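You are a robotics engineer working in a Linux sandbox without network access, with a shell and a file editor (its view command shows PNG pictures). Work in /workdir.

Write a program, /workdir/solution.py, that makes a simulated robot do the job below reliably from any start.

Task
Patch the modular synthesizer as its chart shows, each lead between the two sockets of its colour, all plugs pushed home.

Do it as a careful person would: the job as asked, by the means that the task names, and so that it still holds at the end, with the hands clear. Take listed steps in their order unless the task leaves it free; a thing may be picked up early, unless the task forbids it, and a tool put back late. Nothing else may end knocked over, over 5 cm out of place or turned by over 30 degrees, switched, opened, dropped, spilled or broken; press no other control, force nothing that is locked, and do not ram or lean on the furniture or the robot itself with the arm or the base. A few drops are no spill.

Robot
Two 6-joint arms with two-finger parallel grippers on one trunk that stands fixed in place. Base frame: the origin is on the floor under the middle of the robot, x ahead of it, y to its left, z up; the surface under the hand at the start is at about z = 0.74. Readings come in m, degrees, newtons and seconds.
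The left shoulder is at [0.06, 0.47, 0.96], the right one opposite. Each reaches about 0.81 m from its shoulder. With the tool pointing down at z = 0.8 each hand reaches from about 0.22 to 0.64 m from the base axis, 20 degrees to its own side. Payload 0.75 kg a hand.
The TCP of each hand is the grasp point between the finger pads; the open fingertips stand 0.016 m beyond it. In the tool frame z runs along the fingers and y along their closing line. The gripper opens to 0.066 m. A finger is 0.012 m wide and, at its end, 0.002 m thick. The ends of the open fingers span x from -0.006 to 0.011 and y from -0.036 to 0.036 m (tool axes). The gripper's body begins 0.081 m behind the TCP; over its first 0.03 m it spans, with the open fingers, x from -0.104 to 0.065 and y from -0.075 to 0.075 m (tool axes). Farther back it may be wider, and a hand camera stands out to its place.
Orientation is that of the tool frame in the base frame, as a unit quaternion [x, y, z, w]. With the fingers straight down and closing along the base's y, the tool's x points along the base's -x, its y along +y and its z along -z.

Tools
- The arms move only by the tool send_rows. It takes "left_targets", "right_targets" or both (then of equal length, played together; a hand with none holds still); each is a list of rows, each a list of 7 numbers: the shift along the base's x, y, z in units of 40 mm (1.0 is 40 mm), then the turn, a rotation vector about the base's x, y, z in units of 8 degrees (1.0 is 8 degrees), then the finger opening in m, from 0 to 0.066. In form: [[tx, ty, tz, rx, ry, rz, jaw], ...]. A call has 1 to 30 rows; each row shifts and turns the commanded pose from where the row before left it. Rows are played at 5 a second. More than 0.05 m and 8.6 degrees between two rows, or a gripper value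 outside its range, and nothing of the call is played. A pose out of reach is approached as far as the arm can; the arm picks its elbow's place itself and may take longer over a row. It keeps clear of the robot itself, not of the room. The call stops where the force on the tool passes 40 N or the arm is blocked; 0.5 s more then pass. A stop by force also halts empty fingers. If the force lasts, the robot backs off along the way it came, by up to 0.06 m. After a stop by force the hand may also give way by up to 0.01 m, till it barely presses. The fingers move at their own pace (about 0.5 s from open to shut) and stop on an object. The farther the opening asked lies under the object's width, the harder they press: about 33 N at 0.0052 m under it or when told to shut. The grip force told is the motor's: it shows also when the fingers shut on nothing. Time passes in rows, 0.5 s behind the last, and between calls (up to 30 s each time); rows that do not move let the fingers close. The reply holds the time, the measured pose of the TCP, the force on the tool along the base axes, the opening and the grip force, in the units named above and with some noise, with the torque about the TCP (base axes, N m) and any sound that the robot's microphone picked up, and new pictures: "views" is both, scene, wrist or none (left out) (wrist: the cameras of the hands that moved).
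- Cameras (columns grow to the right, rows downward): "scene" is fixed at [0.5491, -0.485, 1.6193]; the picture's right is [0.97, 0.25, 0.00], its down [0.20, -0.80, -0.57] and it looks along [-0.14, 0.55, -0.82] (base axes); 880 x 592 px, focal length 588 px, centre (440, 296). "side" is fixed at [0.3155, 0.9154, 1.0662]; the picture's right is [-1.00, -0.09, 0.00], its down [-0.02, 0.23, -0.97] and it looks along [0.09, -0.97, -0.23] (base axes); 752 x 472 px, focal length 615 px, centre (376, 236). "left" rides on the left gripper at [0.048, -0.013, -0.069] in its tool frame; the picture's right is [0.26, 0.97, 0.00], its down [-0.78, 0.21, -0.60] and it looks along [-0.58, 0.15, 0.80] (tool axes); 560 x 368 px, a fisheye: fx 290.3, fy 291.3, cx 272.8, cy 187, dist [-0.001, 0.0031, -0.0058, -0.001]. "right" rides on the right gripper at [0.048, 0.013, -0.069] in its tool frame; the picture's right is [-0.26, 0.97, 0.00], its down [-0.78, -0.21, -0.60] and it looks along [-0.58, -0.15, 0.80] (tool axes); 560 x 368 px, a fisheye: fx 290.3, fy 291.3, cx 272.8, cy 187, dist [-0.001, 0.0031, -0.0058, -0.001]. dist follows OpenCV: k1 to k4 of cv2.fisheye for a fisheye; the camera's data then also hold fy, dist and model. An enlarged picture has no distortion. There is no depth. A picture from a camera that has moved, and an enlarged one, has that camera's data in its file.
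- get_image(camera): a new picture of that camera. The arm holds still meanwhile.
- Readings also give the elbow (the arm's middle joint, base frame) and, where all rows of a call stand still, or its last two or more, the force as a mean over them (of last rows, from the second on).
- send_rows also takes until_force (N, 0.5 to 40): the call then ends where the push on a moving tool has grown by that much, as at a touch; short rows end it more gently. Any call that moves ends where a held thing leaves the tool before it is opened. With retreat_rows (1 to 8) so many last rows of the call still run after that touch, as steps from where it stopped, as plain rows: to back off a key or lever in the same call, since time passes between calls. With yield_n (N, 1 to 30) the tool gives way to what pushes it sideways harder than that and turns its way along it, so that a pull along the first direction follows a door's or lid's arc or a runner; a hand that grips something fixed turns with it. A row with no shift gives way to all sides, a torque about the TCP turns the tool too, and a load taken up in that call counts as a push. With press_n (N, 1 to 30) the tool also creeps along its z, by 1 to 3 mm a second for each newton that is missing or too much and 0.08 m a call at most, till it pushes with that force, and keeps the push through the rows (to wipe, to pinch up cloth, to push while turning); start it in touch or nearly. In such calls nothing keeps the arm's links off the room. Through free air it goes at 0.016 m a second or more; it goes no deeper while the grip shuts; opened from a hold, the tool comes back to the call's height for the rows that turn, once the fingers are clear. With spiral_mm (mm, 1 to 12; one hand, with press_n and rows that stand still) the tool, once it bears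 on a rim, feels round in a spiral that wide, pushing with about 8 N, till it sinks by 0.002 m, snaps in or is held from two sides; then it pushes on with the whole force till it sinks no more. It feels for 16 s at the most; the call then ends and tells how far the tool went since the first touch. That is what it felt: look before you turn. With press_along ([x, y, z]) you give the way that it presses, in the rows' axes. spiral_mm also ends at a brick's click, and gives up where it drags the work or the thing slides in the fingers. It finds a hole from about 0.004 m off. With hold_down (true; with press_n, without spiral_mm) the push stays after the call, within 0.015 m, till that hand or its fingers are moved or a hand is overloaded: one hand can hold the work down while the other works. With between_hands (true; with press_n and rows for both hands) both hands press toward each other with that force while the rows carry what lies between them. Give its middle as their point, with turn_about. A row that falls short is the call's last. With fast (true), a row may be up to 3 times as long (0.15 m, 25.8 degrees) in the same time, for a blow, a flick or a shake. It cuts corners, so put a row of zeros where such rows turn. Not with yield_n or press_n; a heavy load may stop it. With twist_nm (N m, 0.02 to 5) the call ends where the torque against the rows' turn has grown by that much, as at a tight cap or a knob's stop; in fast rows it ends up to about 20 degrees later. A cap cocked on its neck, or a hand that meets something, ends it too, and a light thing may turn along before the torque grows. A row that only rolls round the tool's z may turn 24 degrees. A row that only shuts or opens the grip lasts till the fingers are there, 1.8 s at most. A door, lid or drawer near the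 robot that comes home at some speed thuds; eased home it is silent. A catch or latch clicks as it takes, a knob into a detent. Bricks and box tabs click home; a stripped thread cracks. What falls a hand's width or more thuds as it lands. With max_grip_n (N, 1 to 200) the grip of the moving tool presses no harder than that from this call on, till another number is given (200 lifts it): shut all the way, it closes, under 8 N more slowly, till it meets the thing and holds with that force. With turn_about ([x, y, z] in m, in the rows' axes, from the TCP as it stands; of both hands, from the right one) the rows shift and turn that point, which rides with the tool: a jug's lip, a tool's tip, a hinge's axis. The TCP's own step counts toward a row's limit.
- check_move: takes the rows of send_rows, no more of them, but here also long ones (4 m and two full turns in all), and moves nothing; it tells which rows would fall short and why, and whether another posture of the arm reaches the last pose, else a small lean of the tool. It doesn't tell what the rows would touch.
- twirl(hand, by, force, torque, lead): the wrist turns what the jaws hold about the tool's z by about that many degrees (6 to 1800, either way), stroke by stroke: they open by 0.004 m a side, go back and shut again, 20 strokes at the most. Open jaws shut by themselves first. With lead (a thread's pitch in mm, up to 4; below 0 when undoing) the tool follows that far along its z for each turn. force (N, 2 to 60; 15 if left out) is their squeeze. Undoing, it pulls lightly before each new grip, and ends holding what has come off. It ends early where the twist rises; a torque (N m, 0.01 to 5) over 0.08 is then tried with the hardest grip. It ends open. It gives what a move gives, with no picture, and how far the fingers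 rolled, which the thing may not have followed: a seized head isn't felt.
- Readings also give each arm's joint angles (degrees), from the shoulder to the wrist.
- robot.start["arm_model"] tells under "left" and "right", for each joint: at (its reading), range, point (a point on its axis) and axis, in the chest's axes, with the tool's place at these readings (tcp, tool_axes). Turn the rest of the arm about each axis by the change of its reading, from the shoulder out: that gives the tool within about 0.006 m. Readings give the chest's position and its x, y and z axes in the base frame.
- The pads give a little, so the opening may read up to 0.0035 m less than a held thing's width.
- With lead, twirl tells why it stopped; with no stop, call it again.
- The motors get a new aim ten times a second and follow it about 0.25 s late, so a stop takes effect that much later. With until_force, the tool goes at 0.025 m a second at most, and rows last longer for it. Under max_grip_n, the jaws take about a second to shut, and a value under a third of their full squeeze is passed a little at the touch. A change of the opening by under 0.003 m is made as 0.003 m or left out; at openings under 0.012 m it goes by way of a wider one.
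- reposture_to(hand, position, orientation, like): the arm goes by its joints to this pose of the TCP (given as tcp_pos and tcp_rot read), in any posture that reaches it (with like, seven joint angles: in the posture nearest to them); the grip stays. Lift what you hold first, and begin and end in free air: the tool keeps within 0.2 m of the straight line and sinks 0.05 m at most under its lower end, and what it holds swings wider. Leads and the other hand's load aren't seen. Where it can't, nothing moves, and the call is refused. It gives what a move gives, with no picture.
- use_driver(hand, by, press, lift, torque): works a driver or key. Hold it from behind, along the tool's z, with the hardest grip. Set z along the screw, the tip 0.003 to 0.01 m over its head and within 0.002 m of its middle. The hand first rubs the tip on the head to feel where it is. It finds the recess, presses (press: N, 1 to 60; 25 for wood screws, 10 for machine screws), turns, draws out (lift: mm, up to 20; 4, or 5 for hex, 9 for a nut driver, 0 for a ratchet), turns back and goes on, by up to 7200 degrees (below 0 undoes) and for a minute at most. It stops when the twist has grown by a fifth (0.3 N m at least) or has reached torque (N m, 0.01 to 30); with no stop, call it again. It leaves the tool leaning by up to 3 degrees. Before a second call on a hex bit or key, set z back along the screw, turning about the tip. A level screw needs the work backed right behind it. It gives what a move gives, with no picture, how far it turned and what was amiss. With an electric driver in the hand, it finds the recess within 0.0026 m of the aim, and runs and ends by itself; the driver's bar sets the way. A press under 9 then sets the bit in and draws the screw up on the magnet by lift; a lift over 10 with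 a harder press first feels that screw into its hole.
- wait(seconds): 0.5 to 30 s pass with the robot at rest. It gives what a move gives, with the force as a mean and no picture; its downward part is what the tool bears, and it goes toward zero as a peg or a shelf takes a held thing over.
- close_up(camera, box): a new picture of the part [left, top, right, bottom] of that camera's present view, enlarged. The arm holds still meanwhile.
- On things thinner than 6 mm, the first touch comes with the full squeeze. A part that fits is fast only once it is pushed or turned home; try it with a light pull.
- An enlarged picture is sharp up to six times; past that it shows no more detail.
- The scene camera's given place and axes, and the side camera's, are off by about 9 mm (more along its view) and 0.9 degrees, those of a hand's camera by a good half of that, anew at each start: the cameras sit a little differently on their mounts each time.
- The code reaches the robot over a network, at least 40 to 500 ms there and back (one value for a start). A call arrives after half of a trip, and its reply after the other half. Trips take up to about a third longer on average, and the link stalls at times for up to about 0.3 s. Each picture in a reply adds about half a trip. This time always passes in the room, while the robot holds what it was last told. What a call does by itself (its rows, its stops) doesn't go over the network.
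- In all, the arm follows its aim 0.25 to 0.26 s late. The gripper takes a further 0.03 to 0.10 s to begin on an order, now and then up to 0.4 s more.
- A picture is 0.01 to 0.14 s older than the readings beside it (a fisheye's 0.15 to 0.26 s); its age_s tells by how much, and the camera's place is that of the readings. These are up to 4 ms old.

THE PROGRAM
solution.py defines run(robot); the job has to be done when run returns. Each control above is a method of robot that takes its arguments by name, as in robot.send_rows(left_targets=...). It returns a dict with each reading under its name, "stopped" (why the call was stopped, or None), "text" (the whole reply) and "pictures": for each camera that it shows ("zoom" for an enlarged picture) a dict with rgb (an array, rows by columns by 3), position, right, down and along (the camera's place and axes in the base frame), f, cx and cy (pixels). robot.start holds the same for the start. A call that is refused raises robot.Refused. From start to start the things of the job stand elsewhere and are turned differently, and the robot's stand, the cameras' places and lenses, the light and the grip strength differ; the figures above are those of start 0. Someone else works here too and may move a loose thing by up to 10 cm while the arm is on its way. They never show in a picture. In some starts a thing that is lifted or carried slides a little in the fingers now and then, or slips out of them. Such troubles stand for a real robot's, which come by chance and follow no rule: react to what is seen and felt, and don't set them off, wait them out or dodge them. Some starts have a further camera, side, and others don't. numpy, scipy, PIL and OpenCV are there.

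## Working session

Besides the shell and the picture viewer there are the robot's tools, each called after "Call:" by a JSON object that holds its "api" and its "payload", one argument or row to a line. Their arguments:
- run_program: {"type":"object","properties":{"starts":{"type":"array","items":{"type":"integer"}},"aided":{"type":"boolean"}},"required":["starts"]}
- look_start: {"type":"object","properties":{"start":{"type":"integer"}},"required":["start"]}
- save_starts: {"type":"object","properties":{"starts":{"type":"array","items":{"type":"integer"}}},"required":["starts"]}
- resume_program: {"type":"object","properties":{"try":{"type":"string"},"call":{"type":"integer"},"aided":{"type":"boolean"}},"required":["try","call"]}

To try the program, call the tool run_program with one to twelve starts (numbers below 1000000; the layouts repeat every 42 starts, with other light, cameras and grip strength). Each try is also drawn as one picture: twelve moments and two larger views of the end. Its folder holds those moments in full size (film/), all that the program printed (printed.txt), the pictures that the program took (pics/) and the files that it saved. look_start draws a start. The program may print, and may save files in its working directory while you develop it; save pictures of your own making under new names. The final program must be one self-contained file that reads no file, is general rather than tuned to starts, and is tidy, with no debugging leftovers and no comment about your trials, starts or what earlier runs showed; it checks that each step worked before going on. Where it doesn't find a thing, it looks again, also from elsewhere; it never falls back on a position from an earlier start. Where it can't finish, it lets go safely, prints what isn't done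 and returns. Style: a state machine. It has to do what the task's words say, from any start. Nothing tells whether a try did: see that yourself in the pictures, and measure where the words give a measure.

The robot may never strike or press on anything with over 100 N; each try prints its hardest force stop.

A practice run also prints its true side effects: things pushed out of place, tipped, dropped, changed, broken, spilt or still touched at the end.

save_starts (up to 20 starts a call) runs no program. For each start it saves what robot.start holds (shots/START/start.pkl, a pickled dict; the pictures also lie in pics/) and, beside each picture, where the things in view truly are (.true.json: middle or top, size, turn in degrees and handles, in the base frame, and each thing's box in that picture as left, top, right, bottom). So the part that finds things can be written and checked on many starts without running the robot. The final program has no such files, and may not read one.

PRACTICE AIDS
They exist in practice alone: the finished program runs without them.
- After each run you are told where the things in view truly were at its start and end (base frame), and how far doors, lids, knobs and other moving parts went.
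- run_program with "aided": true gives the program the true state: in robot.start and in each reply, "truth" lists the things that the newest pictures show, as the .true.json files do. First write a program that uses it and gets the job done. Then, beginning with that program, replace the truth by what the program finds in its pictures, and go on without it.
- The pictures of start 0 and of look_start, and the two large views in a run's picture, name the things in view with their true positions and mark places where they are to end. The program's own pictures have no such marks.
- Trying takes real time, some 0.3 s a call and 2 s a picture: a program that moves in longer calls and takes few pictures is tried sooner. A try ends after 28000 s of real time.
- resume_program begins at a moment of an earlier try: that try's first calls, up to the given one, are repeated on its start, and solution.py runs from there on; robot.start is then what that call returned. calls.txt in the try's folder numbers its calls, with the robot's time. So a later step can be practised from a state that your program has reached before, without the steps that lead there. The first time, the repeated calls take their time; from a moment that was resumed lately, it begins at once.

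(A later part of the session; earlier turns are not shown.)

```bash
cd /workdir && cat src/i_plans.py; cat pics.py calls.py; ls runs | tail -20
```

```text
HOVER = 0.085
SAFE_X = 0.31  # a lead hangs no nearer than this, so that it would fall on the table
GRIP_SPOT = {"pin": 0.018, "barrel": -0.02}  # along the plug
PICK_OPENING = {"pin": 0.018, "barrel": 0.025}
LEANS = vec(24, 27, 30, 34, 38, 42)


def grip_on(part, lean):
    """A plug held by its pin or its barrel, in the tool frame; `lean` is the angle of its axis from the tool's z toward x."""
    depth = 0.007 + (part == "barrel") * 0.003 * np.cos(np.radians(lean))
    return Pose(vec(FINGER_X, 0, FINGER_TIP) - np.multiply.outer(depth, UP), rot_y(np.radians(lean))).ahead(-GRIP_SPOT[part])


def off_the_ground(goal, plug, part):
    """A tool's goal at a lying plug, drawn back so that the fingertips stay above what the plug lies on."""
    corners = [(FINGER_X + x, y * (PICK_OPENING[part] / 2 + 0.001), FINGER_TIP) for x in (-0.006, 0.006) for y in (-1, 1)]
    ground = min(plug.ahead(-BARREL_LENGTH / 2).p[2] - BARREL_RADIUS, plug.ahead(PIN_LENGTH).p[2] - TIP_RADIUS)
    return goal.ahead(-over(ground + 0.0005 - goal.spread(np.array(corners))[..., 2].min(-1)) / np.maximum(-goal.z[..., 2], 0.3))


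def swivelled(held, degrees):
    """A held plug after it has turned between the fingers."""
    return nudged(Pose(np.zeros(3), np.eye(3)), vec(0, 0, 0, 0, math.radians(degrees), 0), vec(FINGER_X, 0, FINGER_TIP - 0.008)) @ held


def following(goal, expected, seen):
    """A tool's goal at an expected plug, moved along to where the plug is seen."""
    spin = turn_onto(expected.z, seen.z)
    return Pose(seen.p + spin @ (goal.p - expected.p), spin @ goal.R)


def lean_of(held):
    return np.degrees(np.arctan2(held.z[..., 0], held.z[..., 2]))


def effort(hand, q):
    """Dislike of a posture for its distance from the present one and from a relaxed wrist."""
    return length(q - hand.q) + 0.7 * length(q[..., 3:] - (0, 1.1, 0))


def wrenching(plug, way):
    """Dislike of a cord that leads off this way from a held plug, for how it would turn the plug in the fingers."""
    return 2 * np.abs((way * plug.R[..., 0]).sum(-1)) + 3 * over((way * plug.z).sum(-1) + 0.3)


def tool_axes(heading, tilt, roll):
    return tool(heading, tilt) @ rot_z(np.radians(roll))


def bearing(hand, point):
    return heading_of(point - hand.arm.shoulder)


def within_reach(hand, pose):
    """The pose, drawn in toward the shoulder as far as the arm needs."""
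    poses = pose.shifted(np.linspace(0, 0.25, 26)[:, None] * unit((hand.arm.shoulder - pose.p) * (1, 1, 0)))
    return pose.shifted(poses.p[hand.arm.strain(hand.arm.posture(poses), 8).argmin()] - pose.p)


def plan_view(hand, target, distance, turned=0, tilt=0, roll=0):
    """A reachable pose, tilted further if need be, from which the hand's camera sees the target beyond its fingertips."""
    for tilt in range(tilt, 60, 5):
        axes = tool_axes(bearing(hand, target) + turned, tilt, roll)
        pose = Pose(target - axes @ (distance * unit(vec(-0.2, 0, 1)) + hand.mount.p), axes)
        if hand.arm.strain(hand.arm.posture(pose), 10) == 0:
            return pose
    return None


def plan_pick(room, sight, hand, plug, part):
    """The tool's pose for taking a lying plug by its pin or barrel, with the plan's faults and dislike."""
    heading, tilt = heading_of(plug.z), degrees_between(-UP, plug.z)
    sweep = plane_points(Pose((FINGER_X, 0, FINGER_TIP - 0.004), np.eye(3)), 0.006, 0.016, 0.003).reshape(-1, 3)

    def goals(rows):
        way, lean, cant = np.where(rows[..., 0] < 0, -1, 1), rows[..., 1], rows[..., 2]
        frame = Pose(plug.p, tool(heading, tilt) @ rot_z(np.radians(cant + 90 * (1 + way))))
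        return frame @ grip_on(part, way * (90 - lean)).inverse()

    def cost(rows):
        deep = goals(rows)
        goal, faults = off_the_ground(deep, plug, part), 0
        for back in (0.055, 0):
            q = hand.arm.posture(goal.ahead(-back))
            spheres = body(hand, q, PICK_OPENING[part])
            faults = faults + hand.arm.strain(q, 12) + room.faults(without_fingers(spheres), 0.012)
        shallowness = 1000 * length(goal.p - deep.p)
        faults = faults + lack(room.gap(spheres), -0.003) + 4 * over(shallowness - 4)
        clutter = sight.clutter(goal.spread(sweep)).mean(-1)
        return faults, 0.3 * effort(hand, q) + 0.5 * shallowness + (rows[:, 2] / 15) ** 2 + ((rows[:, 1] - 5) / 20) ** 2 + 30 * clutter

    best, faults, dislike = minimise(cost, (-1, -35, -30), (1, 45, 30), count=200)
    return goals(best), faults, dislike


def plan_pass(planner, giver, taker, lean):
    """Poses of both tools at which the taker can grip the free part of the giver's plug, and the plan's faults.

    The taker grips a barrel at the given lean, with the cord leaving on the side away from its camera.
    """
    room, anchor = planner.room, planner.anchor

    def goals(rows):
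        frames = [Pose(rows[..., :3], tool_axes(rows[..., 3], rows[..., 4], rows[..., k])) for k in (5, 6)]
        grip = grip_on("barrel", lean) if giver.hold == "pin" else grip_on("pin", np.sign(rows[..., 7]) * 70 + 40 * rows[..., 7])
        return frames[0] @ giver.held.inverse(), frames[1] @ grip.inverse(), frames[1]

    def cost(rows):
        give, take, plug = goals(rows)
        q = {giver: giver.arm.posture(give), taker: taker.arm.posture(take)}
        giving, taking = body(giver, q[giver]), body(taker, q[taker], 0.028)
        faults = sum(hand.arm.strain(q[hand]) + hand.arm.strain(hand.arm.posture(pose.ahead(-0.055)), 8)
                     for hand, pose in ((giver, give), (taker, take)))
        faults += room.faults(giving, 0.02) + room.faults(taking, 0.02)
        faults += lack(gap_between(without_fingers(giving), taking), 0.02) + lack(gap_between(giving, without_fingers(taking)), 0.02)
        view = beads((take @ taker.mount).p, plug.ahead(-BARREL_LENGTH / 2).p, 6, 0.004)
        faults += lack(gap_between(view, giving if giver.hold == "pin" else without_fingers(giving)), 0.006)
        dislike = effort(giver, q[giver]) + 0.5 * effort(taker, q[taker]) + 0.25 * lack(gap_between(giving, taking), 0.006)
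        if anchor:
            slack, way = cord_slack(plug, anchor), unit(cord_end(anchor) - cord_end(plug))
            faults += lack(slack, 0.025)
            dislike += 0.03 * lack(-slack, -0.07) + wrenching(give @ giver.held, way)
            cord = beads(cord_end(plug), np.broadcast_to(cord_end(anchor), plug.p.shape), 8, 0.002)
        else:
            spot, way = hanging_spot(plug), -UP
            cord = beads(cord_end(plug), spot - PIN_LENGTH * UP, 8, 0.01)
            faults += 0.5 * room.faults(cord, 0.03) + lack(spot[:, 0], SAFE_X)
        dislike += 0.1 * sum(lack(gap_between(cord, without_fingers(spheres)), 0.005) for spheres in (giving, taking))
        if giver.hold == "pin":
            faults += 40 * over(0.3 + (way * plug.R[..., 0]).sum(-1))
        else:
            dislike += 2 * np.abs((give.R[..., 1] * unit(view[0][:, 0] - view[0][:, -1])).sum(-1)) + ((np.abs(rows[:, 7]) - 0.6) / 0.5) ** 2
        return faults, dislike

    low, high = (anchor.p - (0.22, 0.22, -0.08), anchor.p + (0.1, 0.22, 0.28)) if anchor else ((0.22, -0.3, 1.05), (0.5, 0.3, 1.3))
    best, faults, _ = minimise(cost, (*low, -200, 0, -200, -200, -1), (*high, 200, 140, 200, 200, 1), count=1000, rounds=8)
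    return *goals(best)[:2], faults


def plan_catch(planner, holder, catcher):
    """Where the holder lets the other plug hang, and the catcher's pose at that plug's pin.

    A catcher that already holds that plug is placed where it can let it go.
    """
    room = planner.room

    def goals(rows):
        hold = Pose(holder.pose.p + rows[..., :3], turn(rows[..., 3:6]) @ holder.pose.R)
        hanging = Pose(hanging_spot(hold @ holder.held), tool(rows[..., 6], 0))
        grip = catcher.held.ahead(0.05) if catcher.hold else grip_on("pin", rows[..., 7])
        return hold, hanging @ grip.inverse(), hanging

    def cost(rows):
        hold, catch, hanging = goals(rows)
        q = holder.arm.posture(hold)
        holding = body(holder, q)
        faults = holder.arm.strain(q, 12) + room.faults(holding, 0.03) + lack(hanging.p[:, 0], SAFE_X - 0.01)
        faults += room.faults(beads(hanging.ahead(PIN_LENGTH).p, hanging.ahead(-0.2).p, 5, 0.02), 0.03)
        faults += 0 if catcher.hold else 40 * over(0.15 - (hold @ holder.held).R[:, 2, 0])
        for back in (0.06, 0) if catcher.hold else (0.1, -0.025, 0):
            q_catch = catcher.arm.posture(catch.ahead(-back))
            catching = body(catcher, q_catch, 0.03)
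            faults += catcher.arm.strain(q_catch) + room.faults(catching, 0.03) + lack(gap_between(holding, catching), 0.03)
        return faults, 3 * length(q - holder.q) + 0.7 * effort(catcher, q_catch) + ((rows[:, 7] - 78) / 15) ** 2

    toward = bearing(catcher, holder.pose.p)
    span = vec(0.3, 0.45, 0.35, 1, 1, 1)
    for part in (0, 1):
        best, faults, _ = minimise(cost, (*-span * part, toward - 100, 58), (*span * part, toward + 100, 95), rounds=3 + 5 * part)
        if faults < 3:
            break
    return *goals(best), faults


def over_socket(panel, socket, heading, height):
    """A plug upright over a socket, the front of its barrel at that height."""
    return Pose(panel.world(SOCKETS[socket]) + height * UP, tool(heading, 0))


class Seating:
    """How well a hand can put a plug into a socket, for arrays of grips and of the tool's headings."""

    def __init__(self, room, hand, socket, held=None, heading=None):
        self.panel, self.spot, self.crowdings = room.panel, room.panel.world(SOCKETS[socket]), {}
        held = held or grip_on("barrel", LEANS[:, None])
        self.heading = bearing(hand, self.spot) + np.arange(-120, 121, 8) if heading is None else heading
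        self.postures = [hand.arm.posture(over_socket(room.panel, socket, self.heading, height) @ held.inverse())
                         for height in (HOVER, 0)]
        self.spheres = body(hand, self.postures[1], 0.014)
        self.faults = sum(hand.arm.strain(q, 12) for q in self.postures) + lack(room.gap(without_fingers(self.spheres)), 0.008)
        self.awkwardness = ((lean_of(held) - 24) / 7) ** 2 + 0.5 * length(self.postures[1][..., 3:] - (0, 1.1, 0))

    def crowding(self, pair):
        """How much a cord over that pair of sockets is in the way; it may catch on the camera above all."""
        if pair not in self.crowdings:
            lens = self.spheres[0][..., CAMERA_SPHERE, :]
            gaps, view = (fence_gaps(self.panel, spheres, [pair], ARCH_HALF, ARCH_HEIGHT)
                          for spheres in (self.spheres, beads(lens, self.spot, 5, 0.0)))
            self.crowdings[pair] = (0.5 * lack(gaps[..., CAMERA_SPHERE], 0.012) + 0.07 * lack(gaps[..., CAMERA_SPHERE], 0.04)
                                    + 0.1 * lack(gaps.min(-1), 0.012) + 0.15 * lack(view.min(-1), 0.005))
        return self.crowdings[pair]

    def dislike(self, arches, far_end=None):
        """Dislike among these cords, with the lead's own cord going to a far end that should not lie behind the hand."""
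        dislike = self.awkwardness + sum(self.crowding(pair) for pair in arches)
        if far_end is None:
            return dislike
        way = far_end - self.spot
        return dislike + 10 * over(0.3 - np.cos(np.radians(self.heading) - np.arctan2(way[..., 1], way[..., 0])))

    def cost(self, arches, far_end=None):
        return 2 * self.faults + self.dislike(arches, far_end)


def plan_order(room, hands, pairs):
    """All ways to go on with these pairs of sockets, as (cost of all that is left, pair, hand, sockets in order)."""
    seatings = {(hand, socket): Seating(room, hand, socket) for hand in hands for pair in pairs for socket in pair}

    @functools.lru_cache(None)
    def ways(left):
        arches, found = room.arches() + [pair for pair in pairs if pair not in left], []
        for pair, hand in itertools.product(left, hands):
            later = min((way[0] for way in ways(left - {pair})), default=0)
            for first, second in (pair, pair[::-1]):
                if second not in room.seated:
                    cost = seatings[hand, second].cost(arches, room.panel.world(SOCKETS[first])).min()
                    cost += 0 if first in room.seated else seatings[hand, first].cost(arches).min()
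                    found.append((later + cost, pair, hand, (first, second)))
        return found

    return ways(frozenset(pairs))


def plan_insertion(planner, hand, helper, socket, shunned):
    """The heading for the inserting tool and, where the helper holds the lead's other plug, its place meanwhile."""
    room, spot = planner.room, planner.room.panel.world(SOCKETS[socket])

    def waiting(rows):
        return Pose(spot + rows[..., 1:4], tool_axes(rows[..., 4], rows[..., 5], rows[..., 6]))

    def cost(rows):
        seating = Seating(room, hand, socket, hand.held, rows[:, 0])
        faults, dislike = seating.faults, sum(4 * ramp(np.abs(rows[:, 0] - heading), 25, 0) for heading in shunned)
        if not helper.hold:
            return faults, dislike + seating.dislike(room.arches(), planner.anchor.p)
        wait = waiting(rows)
        q_wait, plug = helper.arm.posture(wait), wait @ helper.held
        faults = faults + helper.arm.strain(q_wait) + 0.3 * lack(plug.p[:, 0], SAFE_X - 0.04)
        for q in seating.postures:
            faults = faults + planner.faults({hand: q, helper: q_wait}, [helper], margin=0.03, plugs_clear=[helper])
        dislike = dislike + 0.7 * effort(helper, q_wait) + 0.05 * lack(cord_end(plug)[:, 2], PANEL_Z + 0.12)
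        dislike = dislike + wrenching(plug, unit(spot + 0.1 * UP - cord_end(plug)))
        return faults, dislike + seating.dislike(room.arches(), cord_end(plug))

    ahead, aside = bearing(hand, spot), bearing(helper, spot)
    best, faults, _ = minimise(cost, (ahead - 120, -0.27, -0.27, 0.06, aside - 90, -10, -120),
                               (ahead + 120, 0.2, 0.27, 0.28, aside + 90, 110, 120), count=800, rounds=8)
    return best[0], waiting(best), faults
import cv2,glob,sys
from mont import mont
# pics.py cols width run:ov:1-3,5 ...
fs=[]
for a in sys.argv[3:]:
    run,kind,rs=a.split(':'); r,_,s=run.partition('_'); d=sorted(glob.glob(f'runs/{r}_start{s or "*"}'))[-1]
    for x in rs.split(','):
        suffix=x[-1] if x[-1] in 'ab' else ''; x=x.rstrip('ab'); lo,_,hi=x.partition('-')
        for n in range(int(lo),int(hi or lo)+1): fs+=sorted(glob.glob(f'{d}/{kind}/{n:03d}{suffix}*.jpg'))
cv2.imwrite('v/m.png',mont([cv2.imread(f) for f in fs],int(sys.argv[1]),int(sys.argv[2]),labels=[f.split('/')[1][9:]+':'+f.split('/')[-1][:-4] for f in fs])); print(len(fs))
from dev import *
import sys
L=pickle.load(open(glob.glob(f'runs/{sys.argv[1]}/log.pkl')[0],'rb'))
for n,name,k,r in L:
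    if int(sys.argv[2])<=n<=int(sys.argv[3]) and 'clock' in r and name!='close_up':
        print(n,name,r['clock'],{a[0]:len(v) for a,v in k.items() if a.endswith('targets')},(r['stopped'] or '')[:50],r['text'].split('clock')[0][:200].strip(),r.get('heard',''),[(a,b) for a,b in r.items() if not a.startswith(('left','right','chest','stopped')) and a not in('text','clock','heard')])
        for h in HANDS:
            if h+'_targets' in k or len(sys.argv)>4: print('    ',h[0],r[h+'_tcp_pos'],[round(a) for a in r[h+'_joint angles']],r[h+'_contact_force'],r[h+'_width'])
012_start0
013_start0
014_start0
015_start0
016_start0
017_start0
018_start0
019_start0
020_start0
021_start0
022_start0
022_start1
022_start2
022_start3
023_start0
024_start0
025_start0
025_start1
025_start2
025_start3
```

Call:
{"api": "run_program", "payload": {
  "starts": [1,2,3,4,5,6]
}}

```text
start 1: the program ran to its end; ended at 1764 s after 850 calls; force stops 0; side effects: none; picture: runs/026_start1/film.png
truly, at the start (base frame, m): red synthesizer lead middle [0.255, 0.236, 0.745]; red synthesizer plug middle [0.224, 0.136, 0.747], turned 172.0 degrees; red synthesizer plug middle [0.261, 0.138, 0.747], turned -157.0 degrees; yellow synthesizer lead middle [0.246, -0.41, 0.743]; yellow synthesizer plug middle [0.26, -0.308, 0.747], turned 107.0 degrees; yellow synthesizer plug middle [0.298, -0.322, 0.747], turned 36.0 degrees; blue synthesizer lead middle [0.301, 0.239, 0.744]; blue synthesizer plug middle [0.307, 0.138, 0.747], turned 16.0 degrees; blue synthesizer plug middle [0.337, 0.145, 0.747], turned 10.0 degrees; white synthesizer lead middle [0.381, -0.405, 0.743]; white synthesizer plug middle [0.349, -0.308, 0.747], turned 133.0 degrees; white synthesizer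 plug middle [0.389, -0.304, 0.747], turned 62.0 degrees; purple synthesizer lead middle [0.398, 0.233, 0.743]; purple synthesizer plug middle [0.395, 0.131, 0.747], turned 45.0 degrees; purple synthesizer plug middle [0.434, 0.138, 0.747], turned 161.0 degrees; orange synthesizer lead middle [0.445, -0.401, 0.743]
truly, at the end (base frame, m): red synthesizer lead middle [0.374, 0.007, 0.92]; red synthesizer plug middle [0.355, -0.027, 0.821], turned 5.0 degrees; red synthesizer plug middle [0.402, 0.031, 0.821], turned -83.0 degrees; yellow synthesizer lead middle [0.336, -0.027, 0.869]; yellow synthesizer plug middle [0.35, 0.027, 0.821], turned -137.0 degrees; yellow synthesizer plug middle [0.303, -0.031, 0.821], turned 85.0 degrees; blue synthesizer lead middle [0.33, -0.021, 0.893]; blue synthesizer plug middle [0.298, 0.023, 0.821], turned 33.0 degrees; blue synthesizer plug middle [0.307, -0.085, 0.821], turned -165.0 degrees; white synthesizer lead middle [0.395, -0.055, 0.872]; white synthesizer plug middle [0.364, -0.134, 0.821], turned -19.0 degrees; white synthesizer plug middle [0.406, -0.022, 0.821], turned -158.0 degrees; purple synthesizer lead middle [0.371, -0.126, 0.912]; purple synthesizer plug middle [0.411, -0.076, 0.821], turned 81.0 degrees; purple synthesizer plug middle [0.312, -0.139, 0.821], turned 147.0 degrees; orange synthesizer lead middle [0.34, -0.136, 0.907]
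catch: the left hand does not get at the pin
push_home: the plug is not home
pick: the yellow lead lies out of reach
pick: the yellow lead lies out of reach
find_hole: the plug slipped out of the right hand
seated 14 setbacks 5

start 2: the program ran to its end; ended at 930 s after 532 calls; force stops 4, the hardest at 187 N; side effects: sy red lead is still touched; picture: runs/026_start2/film.png
truly, at the start (base frame, m): red synthesizer lead middle [0.345, 0.183, 0.743]; red synthesizer plug middle [0.301, 0.091, 0.747], turned 21.0 degrees; red synthesizer plug middle [0.339, 0.081, 0.747], turned 138.0 degrees; yellow synthesizer lead middle [0.304, -0.289, 0.743]; yellow synthesizer plug middle [0.301, -0.187, 0.747], turned 116.0 degrees; yellow synthesizer plug middle [0.34, -0.194, 0.747], turned 46.0 degrees; blue synthesizer lead middle [0.406, 0.322, 0.743]; blue synthesizer plug middle [0.394, 0.221, 0.747], turned 40.0 degrees; blue synthesizer plug middle [0.434, 0.224, 0.747], turned 157.0 degrees; white synthesizer lead middle [0.469, -0.394, 0.743]; white synthesizer plug middle [0.447, -0.294, 0.747], turned 127.0 degrees; white synthesizer plug middle [0.487, -0.293, 0.747], turned 56.0 degrees; purple synthesizer lead middle [0.532, 0.326, 0.743]; purple synthesizer plug middle [0.495, 0.231, 0.747], turned 26.0 degrees; purple synthesizer plug middle [0.534, 0.224, 0.747], turned 143.0 degrees; orange synthesizer lead middle [0.569, -0.353, 0.743]
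truly, at the end (base frame, m): red synthesizer lead middle [0.453, 0.055, 0.883]; red synthesizer plug middle [0.525, -0.029, 0.83], turned -21.0 degrees; red synthesizer plug middle [0.499, 0.073, 0.822], turned -142.0 degrees; yellow synthesizer lead middle [0.304, -0.289, 0.743]; yellow synthesizer plug middle [0.301, -0.187, 0.747], turned 116.0 degrees; yellow synthesizer plug middle [0.34, -0.194, 0.747], turned 46.0 degrees; blue synthesizer lead middle [0.406, 0.322, 0.743]; blue synthesizer plug middle [0.394, 0.221, 0.747], turned 40.0 degrees; blue synthesizer plug middle [0.434, 0.224, 0.747], turned 157.0 degrees; white synthesizer lead middle [0.489, -0.016, 0.872]; white synthesizer plug middle [0.466, -0.094, 0.821], turned 10.0 degrees; white synthesizer plug middle [0.505, 0.019, 0.821], turned 112.0 degrees; purple synthesizer lead middle [0.412, -0.032, 0.832]; purple synthesizer plug middle [0.273, -0.062, 0.757], turned 5.0 degrees; purple synthesizer plug middle [0.511, -0.034, 0.825], turned 158.0 degrees; orange synthesizer lead middle [0.455, -0.102, 0.905]
catch: the left hand missed the pin
catch: the left hand does not get at the pin
push_home: the plug is not home
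regrip: the plug is no longer in its socket
hand_over: stopped in row 13 (left hand): the force on the tool passed its limit at 40 N (the readings are from after the stop); the commanded pose is now the measured one
hand_over: the left hand did not arrive
hand_over: the left hand did not arrive
hand_over: the plug in the left hand cannot be seen
hand_over: the plug in the left hand cannot be seen
hand_over: the plug slipped out of the left hand
pick: the pink lead lies out of reach
find_hole: stopped in row 4 (left hand): the force on the tool passed its limit at 187 N (the readings are from after the stop); the commanded pose is now the measured one
find_hole: the plug slipped out of the right hand
push_home: the plug slipped out of the right hand
pick: stopped in row 9 (left hand): the force on the tool passed its limit at 40 N (the readings are from after the stop); the commanded pose is now the measured one
seated 5 setbacks 15

start 3: the program ran to its end; ended at 1556 s after 960 calls; force stops 1, the hardest at 40 N; side effects: none; picture: runs/026_start3/film.png
truly, at the start (base frame, m): red synthesizer lead middle [0.316, 0.3, 0.743]; red synthesizer plug middle [0.283, 0.204, 0.747], turned 27.0 degrees; red synthesizer plug middle [0.322, 0.198, 0.747], turned 144.0 degrees; yellow synthesizer lead middle [0.359, -0.34, 0.743]; yellow synthesizer plug middle [0.308, -0.251, 0.747], turned 145.0 degrees; yellow synthesizer plug middle [0.346, -0.239, 0.747], turned 74.0 degrees; blue synthesizer lead middle [0.404, 0.286, 0.743]; blue synthesizer plug middle [0.377, 0.188, 0.747], turned 32.0 degrees; blue synthesizer plug middle [0.417, 0.185, 0.747], turned 148.0 degrees; white synthesizer lead middle [0.435, -0.386, 0.743]; white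 synthesizer plug middle [0.415, -0.286, 0.747], turned 126.0 degrees; white synthesizer plug middle [0.455, -0.286, 0.747], turned 56.0 degrees; purple synthesizer lead middle [0.543, 0.288, 0.743]; purple synthesizer plug middle [0.497, 0.197, 0.747], turned 20.0 degrees; purple synthesizer plug middle [0.536, 0.186, 0.747], turned 137.0 degrees; orange synthesizer lead middle [0.644, -0.331, 0.743]
truly, at the end (base frame, m): red synthesizer lead middle [0.467, 0.042, 0.857]; red synthesizer plug middle [0.433, 0.026, 0.821], turned -117.0 degrees; red synthesizer plug middle [0.48, 0.084, 0.821], turned -53.0 degrees; yellow synthesizer lead middle [0.359, -0.34, 0.743]; yellow synthesizer plug middle [0.308, -0.251, 0.747], turned 145.0 degrees; yellow synthesizer plug middle [0.346, -0.239, 0.747], turned 74.0 degrees; blue synthesizer lead middle [0.396, 0.023, 0.902]; blue synthesizer plug middle [0.385, -0.032, 0.821], turned 158.0 degrees; blue synthesizer plug middle [0.376, 0.076, 0.821], turned -10.0 degrees; white synthesizer lead middle [0.463, -0.03, 0.901]; white synthesizer plug middle [0.485, 0.031, 0.821], turned 138.0 degrees; white synthesizer plug middle [0.442, -0.081, 0.822], turned 8.0 degrees; purple synthesizer lead middle [0.443, -0.044, 0.882]; purple synthesizer plug middle [0.39, -0.086, 0.821], turned 38.0 degrees; purple synthesizer plug middle [0.489, -0.023, 0.821], turned 29.0 degrees; orange synthesizer lead middle [0.426, -0.087, 0.903]
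hand_over: the right hand does not get at the barrel
hand_over: the plug slipped out of the left hand
push_home: the plug is not home
push_home: the plug is not home
push_home: stopped in row 4 (left hand): the force on the tool passed its limit at 40 N (the readings are from after the stop); the commanded pose is now the measured one
pick: the yellow lead is nowhere to be seen
pick: the yellow lead is nowhere to be seen
pick: the yellow lead is nowhere to be seen
hand_back: the left hand cannot reach its aim
pick: the yellow lead is nowhere to be seen
pick: the yellow lead is nowhere to be seen
pick: the yellow lead is nowhere to be seen
pick: the yellow lead is nowhere to be seen
pick: the yellow lead is nowhere to be seen
pick: the yellow lead is nowhere to be seen
seated 12 setbacks 15

start 4: the program ran to its end; ended at 1043 s after 699 calls; force stops 0; side effects: sy orange b is still touched; sy orange lead is still touched; picture: runs/026_start4/film.png
truly, at the start (base frame, m): red synthesizer lead middle [0.375, 0.314, 0.743]; red synthesizer plug middle [0.333, 0.221, 0.747], turned 23.0 degrees; red synthesizer plug middle [0.372, 0.212, 0.747], turned 139.0 degrees; yellow synthesizer lead middle [0.454, -0.292, 0.743]; yellow synthesizer plug middle [0.414, -0.199, 0.747], turned 138.0 degrees; yellow synthesizer plug middle [0.453, -0.19, 0.747], turned 67.0 degrees; blue synthesizer lead middle [0.424, 0.401, 0.743]; blue synthesizer plug middle [0.437, 0.3, 0.747], turned 54.0 degrees; blue synthesizer plug middle [0.475, 0.313, 0.747], turned 171.0 degrees; white synthesizer lead middle [0.535, -0.234, 0.743]; white synthesizer plug middle [0.499, -0.138, 0.747], turned 136.0 degrees; white synthesizer plug middle [0.539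, -0.132, 0.747], turned 65.0 degrees; purple synthesizer lead middle [0.527, 0.385, 0.743]; purple synthesizer plug middle [0.53, 0.283, 0.747], turned 48.0 degrees; purple synthesizer plug middle [0.569, 0.291, 0.747], turned 165.0 degrees; orange synthesizer lead middle [0.686, -0.243, 0.743]
truly, at the end (base frame, m): red synthesizer lead middle [0.375, 0.314, 0.743]; red synthesizer plug middle [0.333, 0.221, 0.747], turned 23.0 degrees; red synthesizer plug middle [0.372, 0.212, 0.747], turned 139.0 degrees; yellow synthesizer lead middle [0.454, -0.292, 0.743]; yellow synthesizer plug middle [0.414, -0.199, 0.747], turned 138.0 degrees; yellow synthesizer plug middle [0.453, -0.19, 0.747], turned 67.0 degrees; blue synthesizer lead middle [0.424, 0.401, 0.743]; blue synthesizer plug middle [0.437, 0.3, 0.747], turned 54.0 degrees; blue synthesizer plug middle [0.475, 0.313, 0.747], turned 171.0 degrees; white synthesizer lead middle [0.511, 0.063, 0.85]; white synthesizer plug middle [0.553, 0.126, 0.821], turned 136.0 degrees; white synthesizer plug middle [0.495, 0.021, 0.821], turned 30.0 degrees; purple synthesizer lead middle [0.494, 0.049, 0.856]; purple synthesizer plug middle [0.55, 0.072, 0.821], turned 76.0 degrees; purple synthesizer plug middle [0.443, 0.024, 0.821], turned 84.0 degrees; orange synthesizer lead middle [0.484, -0.001, 0.929]
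pick: the white plug is not where it was expected
push_home: the plug is not home
push_home: the plug is not home
push_home: the plug is not home
push_home: the plug is not home
push_home: the plug is not home
push_home: the plug is not home
push_home: the plug is not home
push_home: the plug is not home
push_home: the plug is not home
push_home: the plug is not home
push_home: the plug is not home
push_home: the plug is not home
push_home: the plug is not home
push_home: the plug is not home
seated 6 setbacks 15

start 5: the program ran to its end; ended at 459 s after 212 calls; force stops 0; side effects: sy white b is still touched; sy white lead is still touched; picture: runs/026_start5/film.png
truly, at the start (base frame, m): red synthesizer lead middle [0.361, 0.267, 0.745]; red synthesizer plug middle [0.308, 0.179, 0.747], turned 159.0 degrees; red synthesizer plug middle [0.346, 0.166, 0.747], turned 160.0 degrees; yellow synthesizer lead middle [0.308, -0.398, 0.743]; yellow synthesizer plug middle [0.325, -0.297, 0.747], turned 105.0 degrees; yellow synthesizer plug middle [0.362, -0.311, 0.747], turned 35.0 degrees; blue synthesizer lead middle [0.407, 0.244, 0.745]; blue synthesizer plug middle [0.399, 0.142, 0.747], turned 3.0 degrees; blue synthesizer plug middle [0.438, 0.147, 0.747], turned 7.0 degrees; white synthesizer lead middle [0.487, -0.409, 0.743]; white synthesizer plug middle [0.455, -0.312, 0.747], turned 133.0 degrees; white synthesizer plug middle [0.495, -0.307, 0.747], turned 62.0 degrees; purple synthesizer lead middle [0.535, 0.24, 0.745]; purple synthesizer plug middle [0.497, 0.145, 0.747], turned 169.0 degrees; purple synthesizer plug middle [0.534, 0.139, 0.747], turned 171.0 degrees; orange synthesizer lead middle [0.618, -0.405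, 0.743]
truly, at the end (base frame, m): red synthesizer lead middle [0.361, 0.267, 0.745]; red synthesizer plug middle [0.308, 0.179, 0.747], turned 159.0 degrees; red synthesizer plug middle [0.346, 0.166, 0.747], turned 160.0 degrees; yellow synthesizer lead middle [0.308, -0.398, 0.743]; yellow synthesizer plug middle [0.325, -0.297, 0.747], turned 105.0 degrees; yellow synthesizer plug middle [0.362, -0.311, 0.747], turned 35.0 degrees; blue synthesizer lead middle [0.407, 0.244, 0.745]; blue synthesizer plug middle [0.399, 0.142, 0.747], turned 3.0 degrees; blue synthesizer plug middle [0.438, 0.147, 0.747], turned 7.0 degrees; white synthesizer lead middle [0.452, -0.134, 1.127]; white synthesizer plug middle [0.45, -0.144, 0.973], turned 119.0 degrees; white synthesizer plug middle [0.419, -0.145, 1.149], turned 60.0 degrees; purple synthesizer lead middle [0.535, 0.24, 0.745]; purple synthesizer plug middle [0.497, 0.145, 0.747], turned 169.0 degrees; purple synthesizer plug middle [0.534, 0.139, 0.747], turned 171.0 degrees; orange synthesizer lead middle [0.618, -0.405, 0.743]
insert: the plug slipped out of the left hand
catch: the left hand cannot reach its aim
catch: the left hand cannot reach its aim
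catch: the left hand cannot reach its aim
catch: the left hand cannot reach its aim
catch: the left hand cannot reach its aim
catch: the left hand cannot reach its aim
catch: the left hand cannot reach its aim
catch: the left hand cannot reach its aim
catch: the left hand cannot reach its aim
catch: the left hand cannot reach its aim
catch: the left hand cannot reach its aim
catch: the left hand cannot reach its aim
catch: the left hand cannot reach its aim
catch: the left hand cannot reach its aim
seated 0 setbacks 15

start 6: the program ran to its end; ended at 1348 s after 719 calls; force stops 1, the hardest at 40 N; side effects: sy blue b is still touched; sy blue lead is still touched; picture: runs/026_start6/film.png
truly, at the start (base frame, m): red synthesizer lead middle [0.332, 0.232, 0.745]; red synthesizer plug middle [0.251, 0.172, 0.747], turned 139.0 degrees; red synthesizer plug middle [0.28, 0.142, 0.747], turned 138.0 degrees; yellow synthesizer lead middle [0.299, -0.403, 0.743]; yellow synthesizer plug middle [0.29, -0.302, 0.747], turned 120.0 degrees; yellow synthesizer plug middle [0.33, -0.306, 0.747], turned 49.0 degrees; blue synthesizer lead middle [0.349, 0.254, 0.745]; blue synthesizer plug middle [0.366, 0.15, 0.747], turned 1.0 degrees; blue synthesizer plug middle [0.407, 0.173, 0.747], turned 23.0 degrees; white synthesizer lead middle [0.425, -0.411, 0.743]; white synthesizer plug middle [0.409, -0.311, 0.747], turned 124.0 degrees; white synthesizer plug middle [0.449, -0.312, 0.747], turned 53.0 degrees; purple synthesizer lead middle [0.473, 0.245, 0.743]; purple synthesizer plug middle [0.442, 0.148, 0.747], turned 29.0 degrees; purple synthesizer plug middle [0.481, 0.143, 0.747], turned 146.0 degrees; orange synthesizer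 lead middle [0.525, -0.421, 0.743]
truly, at the end (base frame, m): red synthesizer lead middle [0.398, 0.016, 0.912]; red synthesizer plug middle [0.359, -0.015, 0.821], turned -165.0 degrees; red synthesizer plug middle [0.412, 0.038, 0.821], turned 124.0 degrees; yellow synthesizer lead middle [0.341, 0.009, 0.915]; yellow synthesizer plug middle [0.307, -0.013, 0.821], turned 43.0 degrees; yellow synthesizer plug middle [0.36, 0.039, 0.821], turned 62.0 degrees; blue synthesizer lead middle [0.312, 0.097, 1.209]; blue synthesizer plug middle [0.292, 0.072, 1.074], turned -33.0 degrees; blue synthesizer plug middle [0.324, 0.095, 1.237], turned -72.0 degrees; white synthesizer lead middle [0.369, -0.064, 0.858]; white synthesizer plug middle [0.411, -0.016, 0.821], turned 118.0 degrees; white synthesizer plug middle [0.356, -0.123, 0.821], turned -161.0 degrees; purple synthesizer lead middle [0.345, -0.067, 0.864]; purple synthesizer plug middle [0.304, -0.121, 0.821], turned 174.0 degrees; purple synthesizer plug middle [0.41, -0.07, 0.821], turned 90.0 degrees; orange synthesizer lead middle [0.325, -0.116, 0.901]
catch: the right hand did not arrive
catch: the right hand did not arrive
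catch: the right hand did not arrive
pick: the pink lead lies out of reach
insert: stopped in row 13 (right hand): the force on the tool passed its limit at 40 N (the readings are from after the stop); the commanded pose is now the measured one
catch: the hanging plug cannot be seen
catch: the hanging plug cannot be seen
catch: the hanging plug cannot be seen
catch: the hanging plug cannot be seen
catch: the hanging plug cannot be seen
catch: the hanging plug cannot be seen
catch: the hanging plug cannot be seen
catch: the hanging plug cannot be seen
catch: the hanging plug cannot be seen
catch: the hanging plug cannot be seen
seated 10 setbacks 15
```

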